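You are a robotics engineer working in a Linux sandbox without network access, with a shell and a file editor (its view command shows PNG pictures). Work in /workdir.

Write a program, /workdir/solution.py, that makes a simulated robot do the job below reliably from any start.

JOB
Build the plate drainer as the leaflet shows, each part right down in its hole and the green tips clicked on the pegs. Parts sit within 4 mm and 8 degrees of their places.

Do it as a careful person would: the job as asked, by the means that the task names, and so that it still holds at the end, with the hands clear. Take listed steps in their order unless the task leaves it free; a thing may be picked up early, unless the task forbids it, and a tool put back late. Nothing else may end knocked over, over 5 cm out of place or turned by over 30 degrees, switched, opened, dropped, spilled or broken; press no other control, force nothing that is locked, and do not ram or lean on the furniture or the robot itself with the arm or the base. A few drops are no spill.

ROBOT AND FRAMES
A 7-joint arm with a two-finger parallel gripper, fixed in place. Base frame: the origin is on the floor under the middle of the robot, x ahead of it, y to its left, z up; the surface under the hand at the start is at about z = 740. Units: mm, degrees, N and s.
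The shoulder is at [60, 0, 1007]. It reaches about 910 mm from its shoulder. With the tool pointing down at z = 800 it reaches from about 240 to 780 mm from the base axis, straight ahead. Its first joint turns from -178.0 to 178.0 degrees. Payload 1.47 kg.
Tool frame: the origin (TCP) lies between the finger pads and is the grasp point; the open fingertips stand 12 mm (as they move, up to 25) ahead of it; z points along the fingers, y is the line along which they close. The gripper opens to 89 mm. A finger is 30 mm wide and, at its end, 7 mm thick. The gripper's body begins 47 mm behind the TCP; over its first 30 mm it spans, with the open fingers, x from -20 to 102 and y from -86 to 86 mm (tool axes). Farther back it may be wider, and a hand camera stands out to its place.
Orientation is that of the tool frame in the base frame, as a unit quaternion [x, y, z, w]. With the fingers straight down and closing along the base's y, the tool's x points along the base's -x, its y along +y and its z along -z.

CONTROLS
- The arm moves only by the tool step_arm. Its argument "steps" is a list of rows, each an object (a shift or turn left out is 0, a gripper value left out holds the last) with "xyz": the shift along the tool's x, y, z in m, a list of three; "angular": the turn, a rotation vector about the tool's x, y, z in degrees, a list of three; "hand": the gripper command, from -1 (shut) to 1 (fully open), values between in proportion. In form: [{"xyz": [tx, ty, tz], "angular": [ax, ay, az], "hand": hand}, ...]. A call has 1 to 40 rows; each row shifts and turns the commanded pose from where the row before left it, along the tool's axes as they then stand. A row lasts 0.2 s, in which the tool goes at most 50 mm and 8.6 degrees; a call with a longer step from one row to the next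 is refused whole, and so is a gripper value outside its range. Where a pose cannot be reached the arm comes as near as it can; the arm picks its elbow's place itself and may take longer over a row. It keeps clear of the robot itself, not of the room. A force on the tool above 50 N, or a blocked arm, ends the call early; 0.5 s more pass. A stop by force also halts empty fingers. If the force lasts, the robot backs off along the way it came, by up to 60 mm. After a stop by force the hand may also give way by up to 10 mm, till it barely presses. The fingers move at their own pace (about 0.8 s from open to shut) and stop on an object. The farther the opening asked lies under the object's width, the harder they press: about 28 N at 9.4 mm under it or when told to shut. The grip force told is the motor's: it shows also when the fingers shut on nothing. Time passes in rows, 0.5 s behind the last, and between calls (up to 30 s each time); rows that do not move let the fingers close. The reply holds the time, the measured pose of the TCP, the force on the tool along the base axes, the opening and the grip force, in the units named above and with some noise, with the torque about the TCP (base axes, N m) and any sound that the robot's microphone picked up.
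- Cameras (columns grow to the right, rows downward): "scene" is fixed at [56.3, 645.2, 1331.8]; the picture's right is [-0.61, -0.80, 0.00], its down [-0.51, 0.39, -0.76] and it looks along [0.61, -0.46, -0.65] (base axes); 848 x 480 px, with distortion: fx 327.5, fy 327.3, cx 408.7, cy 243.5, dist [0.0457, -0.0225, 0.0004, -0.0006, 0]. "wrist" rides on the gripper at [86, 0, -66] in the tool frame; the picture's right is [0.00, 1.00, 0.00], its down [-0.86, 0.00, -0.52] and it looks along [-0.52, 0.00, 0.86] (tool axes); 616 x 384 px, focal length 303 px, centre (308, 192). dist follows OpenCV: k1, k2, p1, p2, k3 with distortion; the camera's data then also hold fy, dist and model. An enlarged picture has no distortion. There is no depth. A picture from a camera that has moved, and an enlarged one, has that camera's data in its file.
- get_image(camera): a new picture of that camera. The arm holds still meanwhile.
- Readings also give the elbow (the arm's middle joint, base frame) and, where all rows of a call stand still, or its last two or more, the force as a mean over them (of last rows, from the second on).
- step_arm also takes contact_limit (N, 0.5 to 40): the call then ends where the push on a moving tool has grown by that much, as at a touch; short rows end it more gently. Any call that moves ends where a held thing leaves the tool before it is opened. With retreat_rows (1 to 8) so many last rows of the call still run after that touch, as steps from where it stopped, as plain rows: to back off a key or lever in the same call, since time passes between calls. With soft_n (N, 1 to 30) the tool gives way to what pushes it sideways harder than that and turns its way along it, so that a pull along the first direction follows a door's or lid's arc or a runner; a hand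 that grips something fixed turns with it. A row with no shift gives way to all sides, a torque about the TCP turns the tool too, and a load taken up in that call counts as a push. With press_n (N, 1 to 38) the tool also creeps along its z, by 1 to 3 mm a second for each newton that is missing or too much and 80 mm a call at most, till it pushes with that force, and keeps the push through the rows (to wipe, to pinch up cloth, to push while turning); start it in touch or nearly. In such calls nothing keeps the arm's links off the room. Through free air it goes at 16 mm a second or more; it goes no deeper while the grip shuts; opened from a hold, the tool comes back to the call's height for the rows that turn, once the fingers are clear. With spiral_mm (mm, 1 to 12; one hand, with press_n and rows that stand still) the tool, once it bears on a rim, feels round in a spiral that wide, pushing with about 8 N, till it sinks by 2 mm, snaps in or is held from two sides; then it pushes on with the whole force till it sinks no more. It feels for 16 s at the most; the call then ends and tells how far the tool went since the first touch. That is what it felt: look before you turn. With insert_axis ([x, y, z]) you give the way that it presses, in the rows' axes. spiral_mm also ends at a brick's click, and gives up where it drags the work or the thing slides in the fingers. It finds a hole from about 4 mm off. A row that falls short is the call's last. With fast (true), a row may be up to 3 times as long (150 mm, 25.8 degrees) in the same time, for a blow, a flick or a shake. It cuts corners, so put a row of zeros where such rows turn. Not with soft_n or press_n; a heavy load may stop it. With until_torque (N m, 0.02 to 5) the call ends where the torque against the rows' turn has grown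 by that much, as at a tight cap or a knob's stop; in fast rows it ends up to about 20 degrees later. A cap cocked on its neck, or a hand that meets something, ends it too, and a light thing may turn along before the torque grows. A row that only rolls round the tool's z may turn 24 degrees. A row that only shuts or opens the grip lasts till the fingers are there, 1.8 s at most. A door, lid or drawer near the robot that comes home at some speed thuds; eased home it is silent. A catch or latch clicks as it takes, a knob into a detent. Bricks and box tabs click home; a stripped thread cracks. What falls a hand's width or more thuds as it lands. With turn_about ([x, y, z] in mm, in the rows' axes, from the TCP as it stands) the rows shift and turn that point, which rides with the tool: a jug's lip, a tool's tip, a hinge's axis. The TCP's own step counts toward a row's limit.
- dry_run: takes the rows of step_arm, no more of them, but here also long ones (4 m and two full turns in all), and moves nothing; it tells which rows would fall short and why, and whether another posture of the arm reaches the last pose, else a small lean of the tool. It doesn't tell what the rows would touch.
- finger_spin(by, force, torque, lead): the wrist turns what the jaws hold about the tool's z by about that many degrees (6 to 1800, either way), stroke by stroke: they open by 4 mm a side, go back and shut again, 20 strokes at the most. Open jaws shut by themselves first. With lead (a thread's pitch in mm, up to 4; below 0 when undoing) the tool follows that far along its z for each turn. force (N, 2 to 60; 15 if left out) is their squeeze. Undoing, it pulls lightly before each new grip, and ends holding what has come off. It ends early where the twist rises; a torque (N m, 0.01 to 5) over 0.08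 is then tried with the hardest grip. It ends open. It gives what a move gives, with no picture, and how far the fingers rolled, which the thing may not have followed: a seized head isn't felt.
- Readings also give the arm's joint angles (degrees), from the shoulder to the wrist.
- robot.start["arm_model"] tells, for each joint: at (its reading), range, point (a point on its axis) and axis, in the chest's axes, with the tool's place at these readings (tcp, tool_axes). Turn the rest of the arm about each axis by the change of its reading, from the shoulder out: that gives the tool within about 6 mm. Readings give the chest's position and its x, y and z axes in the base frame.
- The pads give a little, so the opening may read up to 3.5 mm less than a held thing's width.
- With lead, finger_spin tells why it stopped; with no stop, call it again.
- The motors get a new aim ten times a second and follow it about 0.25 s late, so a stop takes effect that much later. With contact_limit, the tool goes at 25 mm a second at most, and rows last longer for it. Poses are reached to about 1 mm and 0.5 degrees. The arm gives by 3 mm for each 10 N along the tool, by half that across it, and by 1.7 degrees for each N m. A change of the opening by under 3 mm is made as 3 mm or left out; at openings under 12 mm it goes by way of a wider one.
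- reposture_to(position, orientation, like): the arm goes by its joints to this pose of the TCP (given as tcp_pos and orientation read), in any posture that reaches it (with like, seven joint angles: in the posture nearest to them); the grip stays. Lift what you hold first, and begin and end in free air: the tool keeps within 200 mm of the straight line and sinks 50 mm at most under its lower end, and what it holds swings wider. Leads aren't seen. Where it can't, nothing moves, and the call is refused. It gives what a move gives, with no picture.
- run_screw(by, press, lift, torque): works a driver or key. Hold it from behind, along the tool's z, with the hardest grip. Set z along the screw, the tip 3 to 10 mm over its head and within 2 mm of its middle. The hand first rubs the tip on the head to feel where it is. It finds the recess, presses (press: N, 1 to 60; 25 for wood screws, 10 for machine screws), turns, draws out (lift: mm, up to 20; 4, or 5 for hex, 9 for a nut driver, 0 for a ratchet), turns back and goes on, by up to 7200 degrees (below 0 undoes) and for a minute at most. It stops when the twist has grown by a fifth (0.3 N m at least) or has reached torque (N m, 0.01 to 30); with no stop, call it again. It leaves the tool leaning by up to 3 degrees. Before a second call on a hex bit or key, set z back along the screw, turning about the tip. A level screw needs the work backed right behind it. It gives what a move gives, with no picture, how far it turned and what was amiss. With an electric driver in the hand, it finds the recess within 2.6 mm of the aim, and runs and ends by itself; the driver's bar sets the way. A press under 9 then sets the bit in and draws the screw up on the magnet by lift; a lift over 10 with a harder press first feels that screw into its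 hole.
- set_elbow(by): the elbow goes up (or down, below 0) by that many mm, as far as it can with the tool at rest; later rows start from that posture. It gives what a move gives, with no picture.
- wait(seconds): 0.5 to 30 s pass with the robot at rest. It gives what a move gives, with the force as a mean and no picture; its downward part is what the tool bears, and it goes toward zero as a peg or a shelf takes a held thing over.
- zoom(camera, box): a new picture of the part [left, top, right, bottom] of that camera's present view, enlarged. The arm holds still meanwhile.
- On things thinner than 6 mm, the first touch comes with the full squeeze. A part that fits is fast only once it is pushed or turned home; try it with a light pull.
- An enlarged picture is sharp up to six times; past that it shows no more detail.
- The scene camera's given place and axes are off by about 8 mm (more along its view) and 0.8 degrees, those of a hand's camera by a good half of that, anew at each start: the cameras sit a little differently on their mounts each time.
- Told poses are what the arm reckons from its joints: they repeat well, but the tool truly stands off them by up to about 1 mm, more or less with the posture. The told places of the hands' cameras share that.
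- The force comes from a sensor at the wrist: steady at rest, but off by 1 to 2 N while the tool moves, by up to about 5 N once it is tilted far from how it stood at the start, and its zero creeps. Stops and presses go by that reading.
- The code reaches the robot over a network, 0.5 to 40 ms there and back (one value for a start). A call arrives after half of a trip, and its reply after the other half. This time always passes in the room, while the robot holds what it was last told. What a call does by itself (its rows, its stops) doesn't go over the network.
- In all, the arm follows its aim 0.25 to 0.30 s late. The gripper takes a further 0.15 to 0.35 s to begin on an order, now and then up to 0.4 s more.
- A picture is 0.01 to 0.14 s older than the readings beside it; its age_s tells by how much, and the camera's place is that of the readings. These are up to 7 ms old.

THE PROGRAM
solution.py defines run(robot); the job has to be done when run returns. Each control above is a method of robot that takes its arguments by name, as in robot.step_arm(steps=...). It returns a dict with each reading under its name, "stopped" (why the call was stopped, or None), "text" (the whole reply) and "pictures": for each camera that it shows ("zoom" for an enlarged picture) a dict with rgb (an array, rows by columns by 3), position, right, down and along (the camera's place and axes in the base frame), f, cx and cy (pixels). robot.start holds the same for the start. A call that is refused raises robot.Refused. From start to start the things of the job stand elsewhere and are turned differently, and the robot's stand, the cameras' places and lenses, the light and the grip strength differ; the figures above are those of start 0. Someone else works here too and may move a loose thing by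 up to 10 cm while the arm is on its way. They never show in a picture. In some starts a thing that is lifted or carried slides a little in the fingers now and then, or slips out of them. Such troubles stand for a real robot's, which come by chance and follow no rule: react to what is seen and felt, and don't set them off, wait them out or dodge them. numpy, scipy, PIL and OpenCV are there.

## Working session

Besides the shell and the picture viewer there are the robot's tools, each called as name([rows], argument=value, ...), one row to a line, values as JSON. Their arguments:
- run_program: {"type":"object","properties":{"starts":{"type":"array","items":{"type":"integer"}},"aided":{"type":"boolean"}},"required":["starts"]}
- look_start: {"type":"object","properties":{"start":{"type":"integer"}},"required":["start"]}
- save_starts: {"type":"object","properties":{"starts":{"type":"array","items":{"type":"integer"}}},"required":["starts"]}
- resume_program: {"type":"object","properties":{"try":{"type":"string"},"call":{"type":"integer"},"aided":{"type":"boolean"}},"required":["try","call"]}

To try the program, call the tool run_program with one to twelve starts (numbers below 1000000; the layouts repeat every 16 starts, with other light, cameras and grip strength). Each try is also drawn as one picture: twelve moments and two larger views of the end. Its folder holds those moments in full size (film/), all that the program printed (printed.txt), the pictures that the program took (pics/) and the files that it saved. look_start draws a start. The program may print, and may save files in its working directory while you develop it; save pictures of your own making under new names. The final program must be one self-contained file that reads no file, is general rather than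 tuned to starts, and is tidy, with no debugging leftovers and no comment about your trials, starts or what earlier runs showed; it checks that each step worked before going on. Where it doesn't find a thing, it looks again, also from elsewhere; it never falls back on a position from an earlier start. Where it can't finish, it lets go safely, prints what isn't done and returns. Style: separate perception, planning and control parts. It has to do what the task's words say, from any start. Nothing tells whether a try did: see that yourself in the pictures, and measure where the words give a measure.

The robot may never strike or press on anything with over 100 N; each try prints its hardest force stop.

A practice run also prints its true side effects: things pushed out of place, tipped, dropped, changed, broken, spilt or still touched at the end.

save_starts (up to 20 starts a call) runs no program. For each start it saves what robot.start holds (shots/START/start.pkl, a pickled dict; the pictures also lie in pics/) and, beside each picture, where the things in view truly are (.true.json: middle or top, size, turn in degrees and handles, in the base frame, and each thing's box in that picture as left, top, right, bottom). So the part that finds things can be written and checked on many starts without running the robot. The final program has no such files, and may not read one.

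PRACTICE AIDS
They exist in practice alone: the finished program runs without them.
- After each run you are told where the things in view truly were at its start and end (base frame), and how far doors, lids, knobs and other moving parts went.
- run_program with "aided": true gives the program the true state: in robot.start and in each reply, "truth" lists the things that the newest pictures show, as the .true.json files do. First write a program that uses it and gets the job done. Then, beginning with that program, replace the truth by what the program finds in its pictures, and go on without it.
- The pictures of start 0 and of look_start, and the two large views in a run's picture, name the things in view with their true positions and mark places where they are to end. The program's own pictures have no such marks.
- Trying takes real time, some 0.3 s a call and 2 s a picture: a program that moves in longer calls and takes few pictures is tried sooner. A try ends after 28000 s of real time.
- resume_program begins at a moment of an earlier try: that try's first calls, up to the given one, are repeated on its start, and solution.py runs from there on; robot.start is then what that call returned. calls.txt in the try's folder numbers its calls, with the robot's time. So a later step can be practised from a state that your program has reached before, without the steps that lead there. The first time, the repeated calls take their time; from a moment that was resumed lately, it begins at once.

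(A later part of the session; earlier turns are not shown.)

```bash
cd /workdir && cat dev_tail.py mkdev.py dv.py lg.sh ed.py build.sh; ls runs
```

```text
import pickle,time,traceback
from PIL import Image
np.set_printoptions(precision=2,suppress=True,linewidth=170)
DEV=dict(seat='survey',n=0,depth=0,B=None,trace=[],save=True)
class Rec:
    def __init__(s,robot): s.r=robot; s.start=robot.start; s.Refused=robot.Refused; s.n=0
    def __getattr__(s,n):
        def f(**k):
            r=getattr(s.r,n)(**k); s.n+=1; DEV['call']=s.n
            if 'tcp_pos' in r:
                extra=[l for l in r['text'].split('\n') if l.split(':')[0] not in('t','tcp_pos','orientation','wrist_force','mean force','torque','width','gripper_force','joint angles','elbow','chest position','chest axes',"joints allow a turn about the tool's z of")]
                DEV['trace'].append((s.n,DEV['seat'],k,{a:b for a,b in r.items() if a not in('pictures','truth')}))
                if extra or r['stopped']: print('   #%d'%s.n,r['t'],extra,r['tcp_pos'],r['wrist_force'],r['width'])
            return r
        return f
def _draw(view,items):
    im=cv2.resize(view.rgb.astype(np.uint8),None,fx=2,fy=2,interpolation=cv2.INTER_CUBIC)
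    for kind,pose,col in items:
        _,px,n,w=view.expect(kind.outline,pose)
        for p in px[w>0]: cv2.circle(im,(int(round(2*p[0]+.5)),int(round(2*p[1]+.5))),1,col,-1)
    return im
def _save(tag,views,items):
    DEV['n']+=1
    for i,v in enumerate(views):
        Image.fromarray(_draw(v,items)).save('o%03d_%s_%s%d.jpg'%(DEV['n'],DEV['seat'].replace(' ',''),tag,i),quality=85)
    B=DEV['B']
    pickle.dump(dict(views=[(v.rgb.astype(np.uint8),v.told,v.focal,v.centre,v.opening) for v in views],items=[(k.name,p) for k,p,c in items],tool=B.arm.pose,error=B.camera.error,white=B.camera.white,board=B.room.board,prior=DEV.get('prior')),open('o%03d_%s_%s.pkl'%(DEV['n'],DEV['seat'].replace(' ',''),tag),'wb'))
def _wrap(cls,name,before=None,after=None):
    f=getattr(cls,name)
    def g(s,*a,**k):
        st=before(s,*a,**k) if before else None
        try: r=f(s,*a,**k)
        except Trouble as e:
            print('   !',name,repr(e)); raise
        if after: after(s,r,st,*a,**k)
        return r
    setattr(cls,name,g)
def _inb(p): return place(inverse(DEV['B'].room.board),p)
_refine=refine
def refine(kind,views,*a,**k):
    f=_refine(kind,views,*a,**k); DEV['last']=(f,views); return f
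def _seat(s,seat): DEV['seat']=seat.name; print('==',seat.name,'t',s.arm.reply['t'],'#',DEV.get('call'))
_wrap(Builder,'fill',_seat)
def _surveyed(s,r,st):
    print('board',origin(s.room.board),round(heading(s.room.board[:3,0]),2),'cam',origin(s.camera.error),turn_of(s.camera.error),{k.name:s.missing(k) for k in KIT if s.missing(k)})
    print([(p.kind.name[:3],*_inb(p.middle).round().astype(int).tolist(),round(angle_between(axis_z(p.pose),Z))) for p in s.room.parts if not p.in_holder])
_wrap(Builder,'survey',None,_surveyed)
_wrap(Planner,'plan',lambda s,*a:time.process_time(),lambda s,r,st,*a:print('  plan %.1f lean %.0f twist %.0f grasp %d stop %s cpu %.1f'%(r.cost,angle_between(axis_z(r.tool),-Z),s.room.kinematics.twist(r.tool),s.part.kind.grasps.index(r.grasp),None if r.stopover is None else _inb(place(r.stopover,s.part.kind.middle)).round(),time.process_time()-st) if r.grasp else '  no plan'))
_confirm=Builder.confirm
def _conf(s,part):
    p0=part.pose
    try: return _confirm(s,part)
    finally:
        f,views=DEV['last']; DEV['prior']=p0; _save('pick',views,[(f.kind,f.pose,(255,0,0))])
        print('  confirm q %.2f moved'%f.quality,place(f.pose,f.kind.middle)-place(p0,f.kind.middle),'tilt %.1f'%angle_between(axis_z(f.pose),Z))
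Builder.confirm=_conf
def _inhand(s,r,st,views,*a):
    d=s.in_tool@inverse(st); DEV['hand']=r; DEV['prior']=s.arm.pose@st
    print('  inhand q %.2f foot'%r.quality,origin(s.in_tool)-origin(st),'rot',turn_of(d),'w',s.arm.opening)
_wrap(Builder,'look_in_hand',lambda s,*a:s.in_tool,_inhand)
def _mouth(s,r,st,seat,views):
    f,_=DEV['last']; DEV['mouth']=r; h=DEV['hand']
    print('  mouth q %.2f'%f.quality,origin(r)-origin(st),'tilt %.1f'%angle_between(axis_z(f.pose),Z))
    _save('seat',views,[(h.kind,h.pose,(255,0,0)),(f.kind,f.pose,(0,0,255))])
_wrap(Builder,'look_at_mouth',lambda s,seat,v:s.mouth_of(seat),_mouth)
def _pressed(s,r,st,force,*a,**k):
    B=DEV['B']
    if force>1.6 and B.held and 'mouth' in DEV:
        feet=lambda T:place(inverse(DEV['mouth'])@T@B.in_tool,B.held.kind.feet)
        f0,f1=feet(st[0]),feet(s.pose); ref=np.abs(B.held.kind.feet)*np.sign(f0)*(1,0,0)
        print('  press %g #%d from'%(force,DEV['call']),(f0-ref).round(1).tolist(),'to',(f1-ref).round(1).tolist(),'F',s.reply['wrist_force'],'dt %.1f'%(s.reply['t']-st[1]))
_wrap(Arm,'press',lambda s,*a,**k:(s.pose,s.reply['t']),_pressed)
_wrap(Builder,'relocate',lambda s,p:print('  relocate',p.kind.name,_inb(p.middle).round()),lambda s,r,st,p:print('  ->',s.room.parts[-1].kind.name,_inb(s.room.parts[-1].middle).round(),round(angle_between(axis_z(s.room.parts[-1].pose),Z)),'missing',s.missing(p.kind)))
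_wrap(Builder,'take',None,lambda s,r,st,*a:r or print('  take: no room'))
_wrap(Builder,'travel'); _wrap(Builder,'check_hold'); _wrap(Arm,'reposture',lambda s,*a:s.reply['joint angles'],lambda s,r,st,*a:print('  reposture',st[:3],'->',s.reply['joint angles'][:3]))
_wrap(Builder,'follow_route',None,lambda s,r,st,g:r or print('  SHORT',origin(inverse(g)@s.arm.pose).round(),turn_of(inverse(g)@s.arm.pose).round(),s.arm.reply['joint angles']))
_wrap(Builder,'click_with_fingertips',None,lambda s,r,st,*a:print('  fingertips',r))
_fis=fit_in_seat
def fit_in_seat(kind,views,home,*a):
    f=_fis(kind,views,home,*a); DEV['prior']=home; a[-1] and _save('check',views,[(kind,f.pose,(255,0,0))])
    print('  check q %.2f off'%f.quality,place(inverse(home)@f.pose,kind.middle)-kind.middle,'tilt %.1f'%angle_between(axis_z(f.pose),Z)); return f
_wrap(Builder,'hunt',lambda s,k,n:print('  hunt',k.name,_inb(n).round()))
def _fl(fits): return [(round(float(f.quality),2),*_inb(place(f.pose,f.kind.middle)).round().astype(int).tolist(),round(angle_between(axis_z(f.pose),Z)),'' if DEV['B'].is_new(f,0) else 'X') for f in fits[:3]]
def _spotted(s,r,st,kind,views,*a): DEV['flat']=r; DEV['views']=views
_wrap(Builder,'spot_parts',None,_spotted)
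def _askew(s,r,st,kind,views,centre,radius):
    print('    flat',_fl(DEV['flat']),'askew',_fl(r)); DEV['prior']=(centre,radius,[(p.kind.name,p.pose) for p in s.room.parts],kind.name)
    _save('hunt',views,[(f.kind,f.pose,c) for fs,c in((DEV['flat'],(255,0,0)),(r,(0,0,255))) for f in [f for f in fs if s.is_new(f,0.45)][:1]])
_wrap(Builder,'spot_askew',None,_askew)
def _insp(s,r,st,p,*a):
    print('  inspect',r,'flat',_fl(DEV['flat'][:1]),'askew',_fl([DEV['last'][0]]),axis_z(inverse(s.room.board)@p.pose)); _save('inspect',DEV['views'],[(p.kind,p.pose,(255,0,0))])
_wrap(Builder,'inspect',None,_insp)
_init=Builder.__init__
def _binit(s,robot): _init(s,robot); DEV['B']=s
Builder.__init__=_binit
_run=run
def _dump(s,seat):
    R=s.room
    pickle.dump(dict(board=R.board,level=R.table_level,parts=[(p.kind.name,p.pose,p.seat and p.seat.name) for p in R.parts],supports=[(x.pose,x.low,x.high) for x in R.supports],fixtures=[(x.pose,x.low,x.high) for x in R.fixtures],error=s.camera.error,white=s.camera.white,call=DEV.get('call'),start={k:v for k,v in s.start.items() if k!='pictures'}),open('state_%s.pkl'%seat.name.replace(' ',''),'wb'))
_wrap(Builder,'fill',_dump)
def run(robot):
    t=time.process_time()
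    import sys,io
    out=sys.stdout; sys.stdout=buf=io.StringIO()
    try: _run(Rec(robot))
    except Exception: print(traceback.format_exc()[-1500:])
    sys.stdout=out; open('log.txt','w').write(buf.getvalue())
    L=buf.getvalue().split('\n'); print(*[l[:150] for l in L if not l.startswith(('  ','==','board','['))][-6:],DEV['seat'],{w:sum(w in l for l in L) for w in('relocate','SHORT','no room','fingertips','press 4 ','press 7 ','check q','snap','DROP','FAILED','left the') if any(w in l for l in L)})
    print('cpu %.0f'%(time.process_time()-t),'calls',DEV.get('call'))
    pickle.dump(DEV['trace'],open('trace.pkl','wb'))
"""mkdev.py [resume=run:seat[:lost]] [drops=all|hoop,peg..] [seed=N] [upto=seatname] [extra=file] -> solution.py for practice"""
import sys,base64,os,pickle
o=dict(a.split('=') for a in sys.argv[1:])
os.system('./build.sh dev_tail.py')
s='\nOPT=%r\n'%o
if 'resume' in o:
    run,seat,*lost=o['resume'].split(':')
    b=open(f'runs/{run}/state_{seat}.pkl','rb').read(); print('call',pickle.loads(b)['call'])
    s+='import base64\nST=pickle.loads(base64.b64decode(%r))\n'%base64.b64encode(b)+'''
_init2=Builder.__init__
def _rinit(s,robot):
    st=dict(ST['start']); st.update(robot.set_elbow(by=0.1) if 'tcp_pos' not in robot.start else robot.start); st['pictures']=robot.get_image(camera='wrist')['pictures']; st['arm_model']=ST['start']['arm_model']; robot.start=st
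    _init2(s,robot); R=s.room; KN={k.name:k for k in KIT}
    R.board,R.table_level=ST['board'],ST['level']; R.parts=[Part(KN[n],p) for n,p,_ in ST['parts']]
    R.supports=[Slab(*x) for x in ST['supports']]; R.fixtures=[Slab(*x) for x in ST['fixtures']]
    s.camera.error,s.camera.white=ST['error'],ST['white']
    for p,(n,_,name) in zip(R.parts,ST['parts']):
        if name: p.seat=[x for x in s.seats if x.name==name][0]; p.seat.part=p
    s.survey=lambda:None
    lost=OPT['resume'].split(':')[2:]
    if lost:
        def survey():
            DEV['seat']='lost'; kind=[x for x in s.seats if x.part is None][0].kind
            p=min([p for p in R.parts if p.kind is kind and p.seat is None],key=lambda p:length((p.middle-origin(s.arm.pose))[:2]) if lost[0]=='near' else length(p.middle-origin(R.board)))
            p.pose=shift((origin(s.arm.pose)-p.middle)*(1,1,0))@p.pose; s.relocate(p)
        s.survey=survey
Builder.__init__=_rinit
'''
s+='''
_fill=Builder.fill
def _fill2(s,seat):
    if DEV.get('done') or seat.part: return
    if OPT.get('keep'):
        try: _fill(s,seat)
        except Trouble as e:
            print('FAILED',seat.name,e); DEV['failed']=DEV.get('failed',0)+1; DEV['done']=DEV['failed']>=int(OPT['keep'])
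    else: _fill(s,seat)
    if seat.name.replace(' ','')==OPT.get('upto'): DEV['done']=True
Builder.fill=_fill2
'''
if 'drops' in o:
    s+='''
_insert=Builder.insert; _follow=Arm.follow; _legs=Room.route
def _insert2(s,seat):
    DEV.setdefault('rng',np.random.default_rng(int(OPT.get('seed',0))+int(abs(s.room.board[0,3])*1000)))
    if seat.name not in DEV.setdefault('dropped',[]) and (OPT['drops']=='all' or any(seat.name.replace(' ','').startswith(k) for k in OPT['drops'].split(','))):
        DEV['dropped'].append(seat.name); DEV['arm']=DEV['rng'].random()<float(OPT.get('p',1))
    return _insert(s,seat)
def _legs2(s,*a):
    legs=_legs(s,*a)
    if DEV.pop('arm',False) and legs: DEV['left']=int(DEV['rng'].integers(0,sum(map(len,legs))))
    return legs
def _follow2(s,poses,**k):
    if 'left' not in DEV: return _follow(s,poses,**k)
    n=DEV.pop('left')
    if n>=len(poses): DEV['left']=n-len(poses); return _follow(s,poses,**k)
    step=s.step; B=DEV['B']
    def st(rows,**k):
        rows[max(0,n-2)]['hand']=min(1,2*(B.grasp.width+8)/WIDEST-1); return step(rows,**k)
    s.step=st; _follow(s,poses[:n+1],**k); del s.step
    s.step([{}]*3); s.grip(0.0); print('DROP',DEV['seat'],_inb(origin(s.pose)).round()); return False
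Builder.insert=_insert2; Room.route=_legs2; Arm.follow=_follow2
'''
if 'extra' in o: s+=open(o['extra']).read()
open('solution.py','a').write(s)
import json,glob,pickle,os,time,sys
import numpy as np,cv2
from PIL import Image
from sol import *
np.set_printoptions(precision=2,suppress=True,linewidth=150)
class Cam:
    def __init__(s,error=None,white=None):
        s.error=np.eye(4) if error is None else error; s.white=np.ones(3,np.float32) if white is None else white
def pic(png):
    j=json.load(open(png[:-4]+'.json')); j=dict(j); j['rgb']=np.array(Image.open(png).convert('RGB')); return j
def mkview(t,cam):
    rgb,told,f,c,op=t
    return View(dict(rgb=rgb,right=told[:3,0],down=told[:3,1],along=told[:3,2],position=told[:3,3],f=f,cx=c[0]+.5,cy=c[1]+.5),cam,op)
def survey(path):
    d=pickle.load(open(path,'rb')); cam=Cam(d['error'],d['white'])
    return d['board'],cam,[mkview(t,cam) for t in d['views']]
def draw(view,items,scale=2,crop=None,floor=None):
    im=cv2.resize(view.rgb.astype(np.uint8),None,fx=scale,fy=scale,interpolation=cv2.INTER_CUBIC)
    for kind,pose,col in items:
        _,px,n,w=view.expect(kind.outline,pose,floor)
        for p in px[w>0]:
            q=((p+.5)*scale-.5); cv2.circle(im,(int(round(q[0])),int(round(q[1]))),0 if scale<3 else 1,col,-1)
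    if crop is not None:
        c=(view.project(crop[0])+.5)*scale; r=crop[1]
        im=cv2.getRectSubPix(im,(2*r,2*r),(float(c[0]),float(c[1])))
    return im
def sheet(ims,cols,out='tmp/m.png'):
    h=max(i.shape[0] for i in ims); w=max(i.shape[1] for i in ims); rows=(len(ims)+cols-1)//cols
    S=np.zeros((rows*h,cols*w,3),np.uint8)
    for k,i in enumerate(ims): S[k//cols*h:k//cols*h+i.shape[0],k%cols*w:k%cols*w+i.shape[1]]=i
    Image.fromarray(S).save(out)
NAMES={'cutlery pot':'pot','pot drain insert':'insert','peg tip':'tip','glass peg':'peg','tall plate hoop':'tall hoop','low saucer hoop':'low hoop'}
def truth(st):
    t=json.load(open(glob.glob(f'shots/{st%16}/pics/*scene.true.json')[0]))
    t=t.get('things',t) if isinstance(t,dict) else t
    return [(NAMES[x['name']],np.array(x['centre']),x['tilt'],x['yaw']) for x in t if x['name'] in NAMES]
def nearest(st,kind,pose):
    m=place(pose,kind.middle); c=[(length(x[1]-m),m-x[1],x[2]) for x in truth(st) if x[0]==kind.name]
    return min(c,key=lambda a:a[0])[1:] if c else None
def offline(st,path=None,cls=None):
    B,cam,vs=survey(path or f'runs/008_start{st}/survey.pkl')
    S=(cls or Surveyor).__new__(cls or Surveyor); start=pickle.load(open(f'shots/{st%16}/start.pkl','rb'))
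    S.kinematics=Kinematics(start); S.room=Room(S.kinematics,740.); S.room.board=B; S.room.fixtures=[None]
    S.find_board=lambda: vs[:5]
    sets=[vs[5:8],vs[8:11]]
    S.look_from_round=lambda c,d,n: sets.pop(0) if sets else []
    return S,vs
KN={k.name:k for k in KIT}; KN['board']=BOARD
def load(p):
    d=pickle.load(open(p,'rb')); cam=Cam(d['error'],d['white']); d['vs']=[mkview(t,cam) for t in d['views']]; return d
def state(run,seat='peg1'):
    d=pickle.load(open(f'runs/{run}/state_{seat}.pkl','rb')); R=Room(Kinematics(d['start']),d['level']); R.board=d['board']
    R.parts=[Part(KN[n],p) for n,p,s in d['parts']]; R.supports=[Slab(*s) for s in d['supports']]; R.fixtures=[Slab(*s) for s in d['fixtures']]
    seats=leaflet_steps()
    for p,(n,_,s) in zip(R.parts,d['parts']):
        if s: p.seat=[x for x in seats if x.name==s][0]; p.seat.part=p
    return R,Cam(d['error'],d['white']),seats,d
def runviews(run,cam,upto,opening=12.2):
    fs=[f for f in sorted(glob.glob(f'runs/{run}/pics/*.png')) if 'scene' not in f]
    return [View(pic(f),cam,opening) for f in fs[:upto]],fs[:upto]
#!/bin/bash
# lg.sh run from to  : compact log
sed -n "/== $2/,/== ${3:-zzz}/p" runs/$1/log.txt | grep -v "^   ! \(check_hold\|follow_route\|travel\|fill\)\|^  File\|^    [a-z~^]*[(.:~^]\|^  relocate" | sed 's/np.float64//g; s/  */ /g; s/the commanded pose is now the measured one//' | cut -c1-${W:-210}
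def sub(path,a,b,count=1):
    path='/workdir/'+path; s=open(path).read(); assert a in s,(path,a); open(path,'w').write(s.replace(a,b,count))
def between(path,a,b,new):
    path='/workdir/'+path; s=open(path).read(); i=s.index(a); j=s.index(b,i+1) if b else len(s); open(path,'w').write(s[:i]+new+s[j:])
G,K,V,P,C,J,B,D='src/10_geometry.py','src/20_kit.py','src/30_perception.py','src/40_planning.py','src/50_control.py','src/60_job.py','src/70_build.py','dev_tail.py'
#!/bin/bash
# build.sh [devtail.py]
cd /workdir; cat src/*.py > sol.py; cat sol.py $1 > solution.py; python3 -m py_compile solution.py
002_start0
003_start0
004_start0
005_start0
006_start0
007_start0
007_start1
007_start2
007_start3
008_start0
008_start1
008_start2
008_start3
008_start4
008_start5
008_start6
008_start7
009_start7
010_start7
011_start7
012_start7
013_start7
014_start0
014_start8
015_start0
016_start0
016_start10
016_start8
016_start9
017_start11
017_start12
017_start13
017_start14
018_start1
018_start15
018_start2
018_start3
018_start30
018_start4
018_start5
018_start6
019_start15
020_start12
020_start14
020_start2
020_start5
```

```bash
cd /workdir && for r in 020_start14 020_start12 020_start2; do echo "#### $r"; W=170 ./lg.sh $r "peg 1" | grep -v "^ *press\|^ *check q\|^ *reposture\|^ *inhand\|snap" | head -120; done
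```

```text
#### 020_start14
== peg 1 t 48.1 # 23
 plan 0.0 lean 0 twist -53 grasp 0 stop None cpu 0.2
 confirm q 0.90 moved [-0.52 -0.12 -0.04] tilt 0.1
DROP peg 1 [ -56. -226. 176.]
 hunt peg [ -56. -226. 121.]
 flat [(0.76, 48, -176, 0, 90, ''), (0.75, 8, -176, 0, 90, ''), (0.63, -91, -110, 8, 84, '')] askew [(0.77, 48, -176, -1, 90, ''), (0.76, 24, -176, -1, 90, ''), (0.73, 52
 inspect True flat [(0.6, 55, -175, 3, 90, '')] askew [(0.59, 49, -175, 2, 89, '')] [-1. -0. -0.01]
 -> peg [ 55. -175. 3.] 90 missing 0
 plan 0.0 lean 0 twist -52 grasp 0 stop None cpu 0.2
 confirm q 0.95 moved [ 0.11 -0.34 -0.04] tilt 0.2
 mouth q 0.81 [ 0.01 -0.58 0.22] tilt 0.0
== peg 2 t 122.7 # 69
 plan 0.0 lean 0 twist -54 grasp 0 stop None cpu 0.2
 confirm q 0.94 moved [-0.24 -0.36 -0.06] tilt 0.3
 #78 136.3 ['heard: thud'] [454.8, 236.9, 1012.6] [0.2, 0.0, -0.3] 18.7
DROP peg 2 [ -10. -200. 236.]
 hunt peg [ -10. -200. 181.]
 flat [(0.62, 110, -115, 3, 89, ''), (0.62, 110, -102, 3, 92, ''), (0.6, -96, -113, 3, 90, '')] askew [(0.8, 189, -136, -21, 93, ''), (0.7, -52, -160, 6, 89, ''), (0.62, 
 inspect False flat [(0.51, 187, -136, -29, 91, '')] askew [(0.51, 190, -135, -18, 90, '')] [-0.01 -1. -0.01]
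 inspect True flat [(0.84, -53, -160, 6, 90, '')] askew [(0.85, -53, -160, 6, 90, '')] [0.19 0.98 0. ]
 -> peg [ -53. -160. 6.] 90 missing 0
 plan 0.0 lean 0 twist 84 grasp 0 stop None cpu 0.1
 confirm q 0.94 moved [ 0.9 0.47 -0.01] tilt 0.1
 mouth q 0.84 [ 0.08 -0.44 0.22] tilt 0.0
== peg 3 t 192.2 # 115
 plan 1.7 lean 60 twist 75 grasp 5 stop None cpu 0.9
 confirm q 0.89 moved [ 0.9 0.95 -0.13] tilt 90.0
 #124 207.2 ['heard: thud'] [430.0, 244.4, 891.7] [0.7, 0.0, 0.4] 18.3
DROP peg 3 [ -22. -177. 115.]
 hunt peg [ -25. -136. 90.]
 flat [(0.65, -96, -113, 3, 90, ''), (0.63, -96, -70, 3, 90, ''), (0.6, -96, -46, 3, 91, '')] askew [(0.84, -9, -211, -7, 75, 'X'), (0.84, -9, -211, -7, 105, 'X'), (0.47,
 inspect True flat [(0.46, -102, -108, -22, 92, '')] askew [(0.58, -101, -111, -2, 90, '')] [-0. 1. -0.]
 -> peg [-101. -111. -2.] 90 missing 0
 plan 5.3 lean 45 twist -70 grasp 8 stop None cpu 1.4
 plan 2.7 lean 53 twist -1 grasp 5 stop None cpu 0.7
 confirm q 0.75 moved [ 5.4 0.58 -0.07] tilt 90.2
 ! take Lost('the peg was lost')
 hunt peg [ 60. -178. 3.]
 flat [(0.55, 112, -57, 5, 90, ''), (0.53, 112, -81, 5, 90, ''), (0.51, 112, -63, -17, 90, '')] askew [(0.83, -9, -211, -6, 75, ''), (0.67, 184, -75, -32, 90, ''), (0.64,
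 inspect True flat [(0.54, -8, -212, -22, 90, '')] askew [(0.88, -9, -210, -6, 75, '')] [0.36 0.89 0.26]
 -> peg [ -9. -210. -6.] 75 missing 0
 plan 5.3 lean 45 twist -70 grasp 8 stop None cpu 1.3
 plan 2.1 lean 36 twist -88 grasp 5 stop None cpu 1.0
 confirm q 0.84 moved [-0.57 -0.11 -0.07] tilt 74.9
 mouth q 0.79 [0.29 0.09 0.52] tilt 0.0
== peg 4 t 291.1 # 175
 plan 5.4 lean 45 twist -70 grasp 8 stop None cpu 1.3
 confirm q 0.79 moved [ -2.59 -10.18 0.3 ] tilt 89.6
 ! take Lost('the peg was lost')
 hunt peg [-110. -117. -2.]
 flat [(0.67, -67, -214, -21, 91, ''), (0.5, -96, -61, 3, 90, ''), (0.47, -113, -43, -21, 91, '')] askew [(0.67, -67, -214, -20, 89, ''), (0.67, -67, -214, -20, 89, ''), 
 inspect True flat [(0.87, -66, -215, -21, 90, '')] askew [(0.87, -66, -215, -21, 90, '')] [-0.7 -0.71 -0. ]
 -> peg [ -66. -215. -21.] 90 missing 0
 plan 3.9 lean 30 twist 68 grasp 7 stop None cpu 1.3
 confirm q 0.93 moved [-0. -0.27 0.36] tilt 90.4
 mouth q 0.63 [ 2.01 0.55 -0.06] tilt 0.0
== tip 1 t 358.1 # 215
 plan 0.7 lean 0 twist 31 grasp 0 stop None cpu 0.3
 confirm q 0.99 moved [-0.16 -0.36 0.17] tilt 0.4
DROP tip 1 [-109. -141. 46.]
 hunt tip [-109. -141. 26.]
 flat [(0.96, -177, -268, -15, 0, 'X'), (0.63, -119, -141, -16, 90, ''), (0.52, -176, -267, -17, 90, 'X')] askew []
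 inspect True flat [(0.57, -119, -141, -17, 89, '')] askew [(0.57, -119, -141, -17, 88, '')] [-1. 0.04 0.02]
 -> tip [-119. -141. -17.] 89 missing 0
 plan 0.8 lean 0 twist 30 grasp 0 stop None cpu 0.6
 confirm q 0.99 moved [ 0.28 -0.71 0.19] tilt 0.2
 mouth q 0.94 [-1.64 0.37 -0.01] tilt 1.1
== tip 2 t 421.1 # 254
 plan 0.6 lean 1 twist 38 grasp 0 stop None cpu 0.4
 confirm q 0.97 moved [-0.6 0.29 0.36] tilt 0.2
 mouth q 0.97 [ 1.23 1.03 -0. ] tilt 0.2
== tip 3 t 451.4 # 275
 plan 0.1 lean 1 twist 60 grasp 0 stop None cpu 0.2
 confirm q 0.97 moved [ 0.01 -0.11 0.29] tilt 0.1
 #284 466.3 ['heard: thud'] [427.8, 153.9, 891.0] [0.3, -0.3, -0.1] 26.9
DROP tip 3 [ -88. -239. 114.]
 hunt tip [ -88. -239. 94.]
 flat [(0.96, -121, -287, -16, 0, ''), (0.58, -119, -141, -17, 90, 'X'), (0.49, -120, -289, -19, 88, 'X')] askew []
 inspect True flat [(0.77, -121, -286, -15, 0, '')] askew [(0.78, -121, -286, -15, 0, '')] [-0. 0.01 1. ]
 -> tip [-121. -286. -15.] 0 missing 0
 plan 0.1 lean 0 twist -25 grasp 0 stop None cpu 0.2
 confirm q 1.00 moved [-0.02 -0.14 0.06] tilt 0.7
 mouth q 0.58 [ 1.41 -4.55 0.22] tilt 2.0
 mouth q 0.97 [ 2.67 -3.25 0.08] tilt 0.2
== tip 4 t 526.1 # 327
 no plan
FAILED tip 4 no tip could be reached
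== hoop 1 t 526.1 # 327
 plan 0.0 lean 24 twist -38 grasp 0 stop None cpu 0.1
 confirm q 0.83 moved [-2.82 1.78 -0.52] tilt 8.9
 mouth q 0.84 [ 0.19 -0.45 -0.04] tilt 0.0
== hoop 2 t 569.9 # 351
 plan 0.0 lean 16 twist -42 grasp 1 stop None cpu 0.1
 confirm q 0.85 moved [-2.02 2.2 -0.37] tilt 9.3
DROP hoop 2 [-10. 327. 242.]
 hunt tall hoop [-10. 321. 176.]
 flat [(0.64, -12, 419, 27, 7, 'X'), (0.4, 1, 278, -22, 92, ''), (0.33, -21, 222, -22, 90, '')] askew [(0.47, 89, 227, -6, 90, ''), (0.41, 94, 230, -7, 90, ''), (0.34, 89
 inspect False flat [(0.31, 104, 224, 29, 4, 'X')] askew [(0.3, 88, 231, -8, 90, '')] [-0.01 0.06 1. ]
 flat [(0.63, -12, 419, 27, 6, 'X'), (0.54, 52, 105, 53, 3, ''), (0.39, 98, 124, 3, 90, '')] askew [(0.78, -274, 311, 79, 91, ''), (0.73, -272, 267, 80, 90, ''), (0.67, -
 inspect False flat [(0.36, -264, 296, 17, 2, '')] askew [(0.23, -278, 313, 69, 91, '')] [-0.03 -0.01 1. ]
 inspect False flat [(0.33, -279, 255, -33, 91, '')] askew [(0.27, -271, 266, 80, 91, '')] [ 0.02 -1. -0.02]
 inspect False flat [(0.33, 39, 94, 54, 2, '')] askew [(0.21, 52, 98, 57, 6, '')] [-0.03 -0.03 1. ]
 flat [(0.57, -11, 420, 29, 4, 'X'), (0.49, 107, 391, -25, 88, ''), (0.46, 107, 227, -24, 89, '')] askew [(0.51, 130, 180, 7, 90, ''), (0.51, 138, 147, 20, 90, ''), (0.49
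 inspect False flat [(0.13, 110, 184, -23, 91, 'X')] askew [(0.34, 129, 179, 9, 90, '')] [-0. 1. 0.01]
 inspect False flat [(0.42, 146, 132, -30, 89, '')] askew [(0.35, 138, 145, 17, 89, '')] [ 0. -1. 0.01]
 inspect False flat [(0.39, 105, 392, -22, 92, '')] askew [(0.42, 105, 392, -27, 87, '')] [-0. 1. -0.04]
 flat [(0.5, -13, 391, -22, 91, ''), (0.5, 95, 404, -25, 89, ''), (0.45, -137, 402, -23, 90, '')] askew [(0.79, -178, 386, 9, 90, ''), (0.75, -176, 375, 17, 80, ''), (0.7
 inspect False flat [(0.32, -182, 391, -33, 90, '')] askew [(0.44, -179, 378, 10, 91, '')] [-0. -1. -0.01]
 inspect False flat [(0.27, -179, 392, -24, 90, '')] askew [(0.28, -180, 402, 14, 90, '')] [ 0. 1. -0.]
 inspect False flat [(0.33, -147, 390, -23, 89, '')] askew [(0.21, -150, 377, 91, 83, '')] [0. 1. 0.02]
 flat [(0.57, -45, -123, 3, 91, ''), (0.56, -45, -122, 3, 91, ''), (0.5, 35, -122, 3, 89, '')] askew [(0.5, -47, -123, -1, 86, ''), (0.44, 35, -123, -5, 84, ''), (0.43, -
 inspect False flat [(0.48, -45, -122, 3, 89, '')] askew [(0.5, -45, -122, 3, 90, '')] [-0.02 -1. 0.02]
 inspect False flat [(0.4, 52, -122, 55, 2, '')] askew [(0.41, 34, -122, -3, 87, '')] [0.02 0.03 1. ]
 flat [(0.58, -46, -123, 1, 91, ''), (0.52, 34, -124, 2, 90, ''), (0.48, 47, -134, 2, 89, '')] askew [(0.52, 4, -164, 39, 90, ''), (0.48, 5, -107, 104, 45, ''), (0.44, -1
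 inspect False flat [(0.46, -45, -122, 3, 90, '')] askew [(0.45, -45, -122, 2, 91, '')] [-0.04 -1. -0.01]
 inspect False flat [(0.39, 36, -122, 3, 91, '')] askew [(0.4, 35, -122, 2, 90, '')] [-0.04 -1. -0.01]
 inspect False flat [(0.35, 5, -174, 28, 2, 'X')] askew [(0.41, 3, -163, 38, 90, '')] [ 1. 0. -0.]
 flat [(0.35, 109, -317, -23, 91, ''), (0.35, 116, -392, -24, 90, ''), (0.33, 116, -392, -24, 89, '')] askew [(0.64, -4, -210, 4, 114, 'X'), (0.59, 211, -127, 6, 91, ''),
 inspect False flat [(0.33, 192, -125, 18, 1, 'X')] askew [(0.53, 212, -132, 6, 88, '')] [-0. 1. 0.03]
 inspect False flat [(0.19, 258, -206, -33, 91, 'X')] askew [(0.18, 249, -220, 10, 149, 'X')] [-0.02 1. -0.02]
#### 020_start12
== peg 1 t 49.2 # 25
 plan 0.0 lean 0 twist -8 grasp 0 stop None cpu 0.2
 confirm q 0.96 moved [-0.26 -0.59 -0.04] tilt 0.2
 #34 65.8 ['heard: thud'] [458.3, -45.8, 982.4] [0.0, -0.4, -0.2] 18.7
DROP peg 1 [ -43. -191. 207.]
 hunt peg [ -44. -191. 151.]
 flat [(0.7, -8, -159, 5, 90, ''), (0.44, -110, -63, -23, 90, ''), (0.44, -111, -53, -22, 88, '')] askew [(0.75, 91, -111, 45, 90, ''), (0.54, -7, -160, 2, 86, ''), (0.54
 inspect True flat [(0.57, 103, -109, -24, 90, '')] askew [(0.42, 97, -110, 42, 89, '')] [0. 1. 0.]
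 -> peg [ 103. -109. -24.] 90 missing 0
 plan 0.0 lean 0 twist -1 grasp 0 stop None cpu 0.2
 confirm q 0.94 moved [-0.33 -0.16 -0.01] tilt 0.1
 mouth q 0.81 [ 0.25 -0.28 0.08] tilt 0.0
== peg 2 t 115.9 # 68
 plan 0.0 lean 0 twist 6 grasp 0 stop None cpu 0.2
 confirm q 0.96 moved [-0.37 -0.67 -0.02] tilt 0.1
 #78 135.0 ['heard: thud'] [568.9, 185.1, 946.4] [0.0, -0.1, 0.0] 18.7
DROP peg 2 [ 68. 40. 170.]
 hunt peg [ 67. 40. 115.]
 flat [(0.54, 113, -22, 6, 90, ''), (0.52, 112, -57, 5, 90, ''), (0.51, 113, -43, 6, 90, '')] askew [(0.83, -8, -160, 4, 90, ''), (0.83, -8, -160, 4, 90, ''), (0.69, 129,
 inspect True flat [(0.75, -8, -160, 7, 88, '')] askew [(0.87, -8, -159, 6, 90, '')] [0.34 0.94 0. ]
 -> peg [ -8. -159. 6.] 90 missing 0
 plan 0.0 lean 1 twist -104 grasp 0 stop None cpu 0.2
 confirm q 0.93 moved [-0.02 0.25 -0.07] tilt 0.5
 mouth q 0.73 [ 0.18 -0.62 0.93] tilt 0.0
== peg 3 t 198.0 # 120
 no plan
 plan 2.3 lean 61 twist 73 grasp 3 stop None cpu 1.2
 confirm q 0.90 moved [-0.79 -0.48 -0.08] tilt 90.2
 #129 220.6 ['heard: thud'] [485.0, -49.0, 913.8] [-1.0, 0.1, -0.2] 18.7
DROP peg 3 [ -16. -195. 138.]
 hunt peg [ 1. -147. 122.]
 flat [(0.75, -31, -181, 4, 83, ''), (0.53, -97, -109, 3, 92, ''), (0.53, -97, -84, 3, 89, '')] askew [(0.76, -31, -181, 4, 98, ''), (0.76, -31, -181, 4, 82, ''), (0.63, 
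 inspect True flat [(0.64, -29, -182, 5, 93, '')] askew [(0.89, -31, -181, 3, 98, '')] [-0.46 -0.87 -0.14]
 -> peg [ -31. -181. 3.] 98 missing 0
 no plan
 plan 2.4 lean 55 twist 67 grasp 5 stop None cpu 1.1
 confirm q 0.89 moved [0.2 0.72 0.11] tilt 98.7
 mouth q 0.71 [0.05 0.01 0.28] tilt 0.0
== peg 4 t 283.0 # 165
 no plan
FAILED peg 4 no peg could be reached
== tip 1 t 283.0 # 165
 plan 0.3 lean 1 twist -29 grasp 0 stop None cpu 0.2
 confirm q 0.99 moved [ 0.43 -1.34 0.14] tilt 0.3
 #174 303.2 ['heard: thud'] [552.3, 231.3, 932.2] [-0.1, 0.0, 0.3] 27.1
DROP tip 1 [ 51. 86. 156.]
 hunt tip [ 51. 85. 136.]
 flat [(0.9, 21, 64, 9, 91, ''), (0.73, 22, 63, 9, 91, '')] askew []
 inspect True flat [(0.97, 21, 63, 10, 90, '')] askew [(0.96, 21, 63, 10, 90, '')] [-0.97 0.26 0.01]
 -> tip [21. 63. 10.] 90 missing 0
 plan 0.1 lean 0 twist 26 grasp 0 stop None cpu 0.2
 confirm q 0.99 moved [ 0.26 -0.46 0.11] tilt 0.0
 mouth q 0.92 [ 0.94 -0.5 0.01] tilt 0.4
== tip 2 t 351.0 # 207
 plan 0.4 lean 0 twist -9 grasp 0 stop None cpu 0.2
 confirm q 1.00 moved [ 0.11 -0.63 -0. ] tilt 0.5
 mouth q 0.97 [-0.12 -0.06 -0. ] tilt 0.4
== tip 3 t 385.9 # 230
 plan 0.2 lean 1 twist 90 grasp 0 stop None cpu 0.2
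 confirm q 0.99 moved [-0.09 -0.65 0.09] tilt 0.4
 #239 401.1 ['heard: thud'] [445.4, -201.1, 930.3] [0.2, 0.3, -0.4] 26.9
DROP tip 3 [ -56. -347. 154.]
 hunt tip [ -55. -346. 134.]
 flat [(0.74, -57, -357, -16, 1, ''), (0.2, 38, -354, -18, 89, 'X'), (0.18, 37, -378, -17, 90, 'X')] askew []
 inspect True flat [(0.95, -57, -358, -14, 0, '')] askew [(0.94, -57, -358, -14, 0, '')] [-0. 0. 1.]
 -> tip [ -57. -358. -14.] 0 missing 0
 plan 1.0 lean 15 twist -57 grasp 2 stop None cpu 0.5
 confirm q 0.96 moved [-0.2 0.33 -0.15] tilt 0.3
 ! take Lost('the tip was lost')
 hunt tip [ -57. -357. -14.]
 flat [(0.82, -53, -358, -16, 1, ''), (0.2, 39, -357, -18, 90, 'X'), (0.18, 12, -364, -17, 90, 'X')] askew []
 inspect True flat [(0.68, -53, -360, -15, 1, 'X')] askew [(0.68, -53, -360, -15, 1, 'X')] [-0.01 0.01 1. ]
 -> tip [ -53. -360. -15.] 1 missing 0
 plan 1.0 lean 1 twist -46 grasp 0 stop None cpu 0.3
 confirm q 0.99 moved [-0.12 0.35 -0.19] tilt 0.7
 mouth q 0.97 [ 1.68 -4.11 0.1 ] tilt 0.5
 fingertips True
== tip 4 t 499.7 # 300
Traceback (most recent call last):
AttributeError: 'NoneType' object has no attribute 'pose'

#### 020_start2
== peg 1 t 72.0 # 35
 plan 0.0 lean 0 twist -98 grasp 0 stop None cpu 0.2
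 confirm q 0.87 moved [-0.58 0.09 -0.03] tilt 0.2
 mouth q 0.91 [-0.73 -0.14 0.19] tilt 0.0
== peg 2 t 109.8 # 59
 plan 0.0 lean 0 twist 30 grasp 0 stop None cpu 0.2
 confirm q 0.95 moved [ 0.24 -0.4 -0.02] tilt 0.2
 #68 124.3 ['heard: thud'] [305.3, 567.8, 1012.2] [0.1, 0.4, 0.0] 18.8
DROP peg 2 [ 67. 41. 235.]
 hunt peg [ 67. 40. 180.]
 flat [(0.73, 79, 37, 3, 91, ''), (0.54, 110, -36, 2, 90, ''), (0.53, 116, -5, -20, 89, '')] askew [(0.69, 78, 38, 2, 85, ''), (0.57, 116, -28, -18, 90, ''), (0.52, 191, 
 inspect True flat [(0.55, 80, 39, 3, 89, '')] askew [(0.39, 79, 39, 3, 93, '')] [-0.27 -0.96 0.01]
 -> peg [80. 39. 3.] 89 missing 0
 plan 0.0 lean 0 twist 76 grasp 0 stop None cpu 0.2
 confirm q 0.92 moved [ 0.22 0.3 -0.07] tilt 0.1
 mouth q 0.78 [-0.23 0.14 0.34] tilt 0.0
== peg 3 t 183.5 # 107
 plan 0.0 lean 0 twist 76 grasp 0 stop None cpu 0.2
 confirm q 0.91 moved [ 0.43 -0.07 -0.01] tilt 0.1
 #116 196.9 ['heard: thud'] [471.3, 286.5, 1013.8] [0.1, 0.2, 0.0] 18.4
DROP peg 3 [ -13. -276. 237.]
 hunt peg [ -14. -276. 182.]
 flat [(0.54, 22, -180, -19, 90, ''), (0.53, 5, -181, -19, 90, ''), (0.48, -32, -181, -22, 93, '')] askew [(0.59, -12, -286, -24, 94, ''), (0.55, 14, -181, -18, 89, ''), 
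 inspect True flat [(0.96, -11, -286, -21, 90, '')] askew [(0.51, -7, -288, -20, 92, '')] [0.41 0.91 0. ]
 -> peg [ -11. -286. -21.] 90 missing 0
 plan 5.0 lean 30 twist -124 grasp 8 stop None cpu 0.6
 plan 3.4 lean 45 twist 81 grasp 5 stop None cpu 1.1
 confirm q 0.97 moved [0.52 1.09 0.01] tilt 89.8
 mouth q 0.80 [-0.35 -0.4 0.17] tilt 0.0
== peg 4 t 252.3 # 151
 no plan
FAILED peg 4 no peg could be reached
== tip 1 t 252.3 # 151
 plan 0.8 lean 1 twist 44 grasp 0 stop None cpu 0.5
 confirm q 0.98 moved [1.15 0.44 0.31] tilt 0.1
 mouth q 0.87 [0.17 0.01 0.01] tilt 0.9
== tip 2 t 291.0 # 172
 plan 0.1 lean 1 twist 44 grasp 0 stop None cpu 0.2
 confirm q 0.99 moved [0.32 0.09 0.15] tilt 1.0
DROP tip 2 [-110. -278. 154.]
 hunt tip [-109. -278. 135.]
 flat [(0.93, -107, -278, -15, 0, ''), (0.93, -92, -420, -15, 0, 'X'), (0.75, -208, -380, -27, 90, 'X')] askew []
 inspect True flat [(0.89, -107, -277, -15, 0, '')] askew [(0.91, -107, -277, -15, 0, '')] [0. 0. 1.]
 -> tip [-107. -277. -15.] 0 missing 0
 plan 0.1 lean 0 twist 50 grasp 0 stop None cpu 0.2
 confirm q 0.99 moved [ 0.72 -0.16 0.24] tilt 0.4
 mouth q 0.97 [-0.13 0.11 0.01] tilt 0.7
== tip 3 t 352.9 # 214
 plan 0.1 lean 0 twist 27 grasp 0 stop None cpu 0.2
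 confirm q 0.99 moved [0.14 0.56 0.24] tilt 0.8
DROP tip 3 [ -93. -421. 124.]
 hunt tip [ -92. -421. 105.]
 flat [(0.96, -91, -422, -15, 0, ''), (0.79, -210, -380, -27, 89, 'X'), (0.2, -202, -386, -17, 90, 'X')] askew []
 inspect True flat [(0.93, -91, -422, -15, 0, '')] askew [(0.94, -91, -422, -15, 0, '')] [-0. 0. 1.]
 -> tip [ -91. -422. -15.] 0 missing 0
 plan 0.1 lean 0 twist 47 grasp 0 stop None cpu 0.2
 confirm q 0.99 moved [ 0.49 -0.38 0.16] tilt 0.4
 mouth q 0.31 [-1.45 4.96 -0.38] tilt 5.6
 hunt tip [ 71. -29. 102.]
 flat [(0.66, 74, -27, 11, 1, ''), (0.14, 205, -136, -25, 1, 'X')] askew []
 inspect True flat [(0.79, 74, -27, 11, 0, '')] askew [(0.84, 74, -27, 11, 0, '')] [0. 0.01 1. ]
 -> tip [ 74. -27. 11.] 0 missing 0
 plan 4.8 lean 30 twist 61 grasp 39 stop None cpu 0.9
 inspect True flat [(0.88, -210, -380, -27, 90, 'X')] askew [(0.88, -210, -380, -27, 91, 'X')] [-1. -0.06 -0.01]
 plan 5.8 lean 15 twist 37 grasp 29 stop None cpu 0.9
 confirm q 0.96 moved [-0.02 0.21 0.08] tilt 0.4
 #281 459.2 ["stopped in row 4: the force on the tool changed by as much as was asked; the commanded pose now lies on the row's line, as far along as the tool got"] [365.
 ! take Lost('the tip was lost')
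 hunt tip [ 74. -27. 11.]
 flat [(0.63, 75, -26, 10, 0, ''), (0.28, 73, -30, 10, 91, 'X')] askew []
 inspect True flat [(0.65, 75, -26, 12, 0, '')] askew [(0.65, 75, -26, 12, 0, '')] [-0. -0. 1.]
 -> tip [ 75. -26. 12.] 0 missing 0
 plan 5.0 lean 30 twist 70 grasp 39 stop None cpu 0.9
 plan 5.8 lean 15 twist 37 grasp 29 stop None cpu 0.8
 confirm q 0.93 moved [ 0.02 0.07 -0.05] tilt 0.3
 #300 487.0 ["stopped in row 4: the force on the tool changed by as much as was asked; the commanded pose now lies on the row's line, as far along as the tool got"] [368.
 ! take Lost('the tip was lost')
 hunt tip [ 75. -26. 12.]
 flat [(0.63, 75, -26, 11, 1, '')] askew []
 inspect True flat [(0.6, 75, -26, 11, 1, 'X')] askew [(0.59, 75, -26, 11, 0, 'X')] [-0.01 -0.01 1. ]
 -> tip [ 75. -26. 11.] 1 missing 0
 plan 4.9 lean 31 twist 59 grasp 39 stop None cpu 1.1
 plan 5.8 lean 15 twist 37 grasp 29 stop None cpu 0.8
 confirm q 0.98 moved [-0.16 0.29 -0.05] tilt 0.6
 #319 516.2 ["stopped in row 4: the force on the tool changed by as much as was asked; the commanded pose now lies on the row's line, as far along as the tool got"] [366.
 ! take Lost('the tip was lost')
 hunt tip [ 75. -26. 11.]
 flat [(0.6, 75, -25, 10, 0, ''), (0.31, 73, -29, 11, 90, 'X')] askew []
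 inspect True flat [(0.6, 75, -26, 11, 0, '')] askew [(0.62, 75, -26, 11, 0, 'X')] [-0. -0.01 1. ]
 -> tip [ 75. -26. 11.] 0 missing 0
 plan 5.0 lean 30 twist 71 grasp 39 stop None cpu 1.0
 plan 5.8 lean 15 twist 37 grasp 29 stop None cpu 0.9
 confirm q 0.99 moved [0.1 0.51 0.04] tilt 0.4
 #338 546.1 ["stopped in row 5: the force on the tool changed by as much as was asked; the commanded pose now lies on the row's line, as far along as the tool got"] [368.
 ! take Lost('the tip was lost')
 hunt tip [ 75. -25. 11.]
 flat [(0.63, 75, -25, 10, 1, '')] askew []
 inspect False flat [(0.48, 75, -26, 11, 1, 'X')] askew [(0.55, 75, -26, 11, 1, 'X')] [-0.01 -0.01 1. ]
 flat [(0.57, 75, -26, 10, 2, '')] askew []
 inspect True flat [(0.6, 75, -26, 12, 1, '')] askew [(0.6, 75, -26, 12, 0, 'X')] [-0. -0.01 1. ]
 -> tip [ 75. -26. 12.] 1 missing 0
 plan 5.3 lean 30 twist -81 grasp 38 stop None cpu 0.9
 plan 5.8 lean 15 twist 37 grasp 29 stop None cpu 0.9
 confirm q 0.73 moved [ 0.64 -0.66 -0.33] tilt 0.3
 ! take Lost('the tip was lost')
 hunt tip [ 75. -27. 12.]
 flat [(0.79, 76, -20, 10, 1, ''), (0.29, 76, -185, 10, 90, 'X'), (0.18, 44, 133, 10, 90, 'X')] askew []
 inspect True flat [(0.9, 76, -20, 11, 0, '')] askew [(0.9, 76, -20, 11, 0, '')] [ 0. -0. 1.]
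 -> tip [ 76. -20. 11.] 0 missing 0
 no plan
 plan 5.8 lean 15 twist 37 grasp 29 stop None cpu 1.0
 confirm q 0.99 moved [0.09 0.19 0.02] tilt 90.6
 mouth q 0.89 [ 7.25 -4.97 0.74] tilt 2.9
 fingertips True
== tip 4 t 674.6 # 410
Traceback (most recent call last):
```

```bash
cd /workdir && W=190 ./lg.sh 020_start2 "peg 3" "peg 4" | tail -9; W=190 ./lg.sh 020_start2 "tip 3" "tip 4" | grep -A8 "mouth q" | cut -c1-170; echo; W=190 ./lg.sh 020_start12 "peg 3" "peg 4" | tail -8;  W=190 ./lg.sh 020_start12 "tip 3" "tip 4" | grep -A12 "mouth q"; ls runs/020_start2 | grep -v "pkl" | tr '\n' ' ' | cut -c1-2500
```

```text
 plan 3.4 lean 45 twist 81 grasp 5 stop None cpu 1.1
 confirm q 0.97 moved [0.52 1.09 0.01] tilt 89.8
 inhand q 0.82 foot [-0.89 -0.18 0.18] rot [ 0.15 -0.79 -0.15] w 10.0
 mouth q 0.80 [-0.35 -0.4 0.17] tilt 0.0
 press 4 #145 from [[-0.4, 0.4, 2.9]] to [[0.2, 0.2, -6.0]] F [-2.3, 1.3, 1.0] dt 2.2
 press 8 #146 from [[0.2, 0.2, -6.0]] to [[1.7, 0.6, -19.2]] F [-2.7, 0.6, 9.2] dt 2.7
 check q 0.88 off [ 0.26 3.36 -0.1 ] tilt 3.3
 check q 0.91 off [ 0.47 4.11 13.21] tilt 3.6
== peg 4 t 252.3 # 151
 mouth q 0.31 [-1.45 4.96 -0.38] tilt 5.6
 press 7 #248 from [[0.4, 0.2, 2.2]] to [[1.5, 0.4, -5.0]] F [-0.5, 0.0, 6.9] dt 2.1
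 press 14 #249 from [[1.5, 0.4, -5.0]] to [[3.1, 1.5, -4.8]] F [-0.6, 0.0, 14.0] dt 2.4
 press 17 #250 from [[3.1, 1.5, -4.8]] to [[3.8, 1.5, -4.7]] F [-0.7, -0.2, 16.4] dt 2.4
 press 20 #251 from [[3.8, 1.5, -4.7]] to [[4.6, 1.3, -4.7]] F [-0.7, -0.3, 21.4] dt 2.3
 check q 0.00 off [-7.84 7.84 -1. ] tilt 5.7
 check q 0.00 off [-7.84 7.84 -1. ] tilt 5.7
 check q 0.00 off [-7.84 7.84 -1. ] tilt 5.7
 check q 0.00 off [-7.84 7.84 -1. ] tilt 5.7
--
 mouth q 0.89 [ 7.25 -4.97 0.74] tilt 2.9
 press 7 #393 from [[0.2, 0.0, 2.4]] to [[0.0, 0.3, -11.1]] F [-4.4, 0.4, 3.7] dt 2.2
 press 14 #394 from [[0.0, 0.3, -11.1]] to [[1.2, 1.7, -12.0]] F [-4.5, 0.8, 17.7] dt 1.7
 press 17 #395 from [[1.2, 1.7, -12.0]] to [[1.1, 1.5, -12.1]] F [-5.0, 1.0, 20.7] dt 1.8
 press 20 #396 from [[1.1, 1.5, -12.1]] to [[1.5, 2.8, -11.9]] F [-5.1, 1.1, 23.6] dt 1.7
 check q 0.74 off [ 0.57 -1.46 0.01] tilt 0.8
 check q 0.77 off [0.13 0.14 0.63] tilt 0.1
 fingertips True
== tip 4 t 674.6 # 410

 confirm q 0.89 moved [0.2 0.72 0.11] tilt 98.7
 inhand q 0.95 foot [-1.56 -0.03 -0.18] rot [-0.25 -1.3 0.25] w 10.1
 mouth q 0.71 [0.05 0.01 0.28] tilt 0.0
 press 4 #157 from [[-0.6, -0.6, 2.4]] to [[-0.9, -0.3, -9.7]] F [-0.6, 0.0, -0.6] dt 2.2
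 press 8 #158 from [[-0.9, -0.3, -9.7]] to [[0.4, 0.4, -18.6]] F [-1.5, -0.4, 7.4] dt 2.4
 check q 0.95 off [-1.33 1.58 -0.04] tilt 1.9
 check q 0.97 off [-1.65 2.1 -0.76] tilt 2.5
== peg 4 t 283.0 # 165
 mouth q 0.97 [ 1.68 -4.11 0.1 ] tilt 0.5
 press 7 #285 from [[0.1, 0.0, 2.8]] to [[1.3, 0.1, -12.2]] F [-0.5, 0.1, 6.2] dt 2.1
 press 14 #286 from [[1.3, 0.1, -12.2]] to [[3.2, 0.1, -12.5]] F [-0.5, 0.0, 14.4] dt 1.8
 press 17 #287 from [[3.2, 0.1, -12.5]] to [[4.7, 0.1, -12.6]] F [-0.5, -0.2, 16.9] dt 1.8
 press 20 #288 from [[4.7, 0.1, -12.6]] to [[4.7, 0.7, -12.7]] F [-0.2, -0.3, 19.5] dt 1.7
 check q 0.95 off [0.13 0.18 0.01] tilt 0.2
 check q 0.99 off [-0.29 0.86 1.47] tilt 0.4
 fingertips True
== tip 4 t 499.7 # 300
calls.txt film film.png log.txt o001_peg1_pick0.jpg o002_peg1_seat0.jpg o002_peg1_seat1.jpg o003_peg1_check0.jpg o004_peg2_pick0.jpg o005_peg2_check0.jpg o006_peg2_check0.jpg o006_peg2_check1.jpg o007_peg2_hunt0.jpg o007_peg2_hunt1.jpg o007_peg2_hunt2.jpg o008_peg2_inspect0.jpg o008_peg2_inspect1.jpg o009_peg2_pick0.jpg o010_peg2_seat0.jpg o010_peg2_seat1.jpg o011_peg2_check0.jpg o012_peg3_pick0.jpg o013_peg3_hunt0.jpg o013_peg3_hunt1.jpg o013_peg3_hunt2.jpg o014_peg3_inspect0.jpg o014_peg3_inspect1.jpg o015_peg3_pick0.jpg o016_peg3_seat0.jpg o016_peg3_seat1.jpg o017_peg3_check0.jpg o018_tip1_pick0.jpg o019_tip1_seat0.jpg o020_tip1_check0.jpg o021_tip2_pick0.jpg o022_tip2_hunt0.jpg o022_tip2_hunt1.jpg o022_tip2_hunt2.jpg o023_tip2_inspect0.jpg o023_tip2_inspect1.jpg o024_tip2_pick0.jpg o025_tip2_seat0.jpg o026_tip2_check0.jpg o027_tip3_pick0.jpg o028_tip3_hunt0.jpg o028_tip3_hunt1.jpg o028_tip3_hunt2.jpg o029_tip3_inspect0.jpg o029_tip3_inspect1.jpg o030_tip3_pick0.jpg o031_tip3_seat0.jpg o032_tip3_check0.jpg o033_tip3_check0.jpg o033_tip3_check1.jpg o034_tip3_hunt0.jpg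 o034_tip3_hunt1.jpg o034_tip3_hunt2.jpg o035_tip3_inspect0.jpg o035_tip3_inspect1.jpg o036_tip3_inspect0.jpg o036_tip3_inspect1.jpg o037_tip3_pick0.jpg o038_tip3_hunt0.jpg o038_tip3_hunt1.jpg o038_tip3_hunt2.jpg o039_tip3_inspect0.jpg o039_tip3_inspect1.jpg o040_tip3_pick0.jpg o041_tip3_hunt0.jpg o041_tip3_hunt1.jpg o041_tip3_hunt2.jpg o042_tip3_inspect0.jpg o042_tip3_inspect1.jpg o043_tip3_pick0.jpg o044_tip3_hunt0.jpg o044_tip3_hunt1.jpg o044_tip3_hunt2.jpg o045_tip3_inspect0.jpg o045_tip3_inspect1.jpg o046_tip3_pick0.jpg o047_tip3_hunt0.jpg o047_tip3_hunt1.jpg o047_tip3_hunt2.jpg o048_tip3_inspect0.jpg o048_tip3_inspect1.jpg o049_tip3_hunt0.jpg o049_tip3_hunt1.jpg o049_tip3_hunt2.jpg o050_tip3_inspect0.jpg o050_tip3_inspect1.jpg o051_tip3_pick0.jpg o052_tip3_hunt0.jpg o052_tip3_hunt1.jpg o052_tip3_hunt2.jpg o053_tip3_inspect0.jpg o053_tip3_inspect1.jpg o054_tip3_pick0.jpg o055_tip3_seat0.jpg o056_tip3_check0.jpg pics printed.txt solution.py 
```

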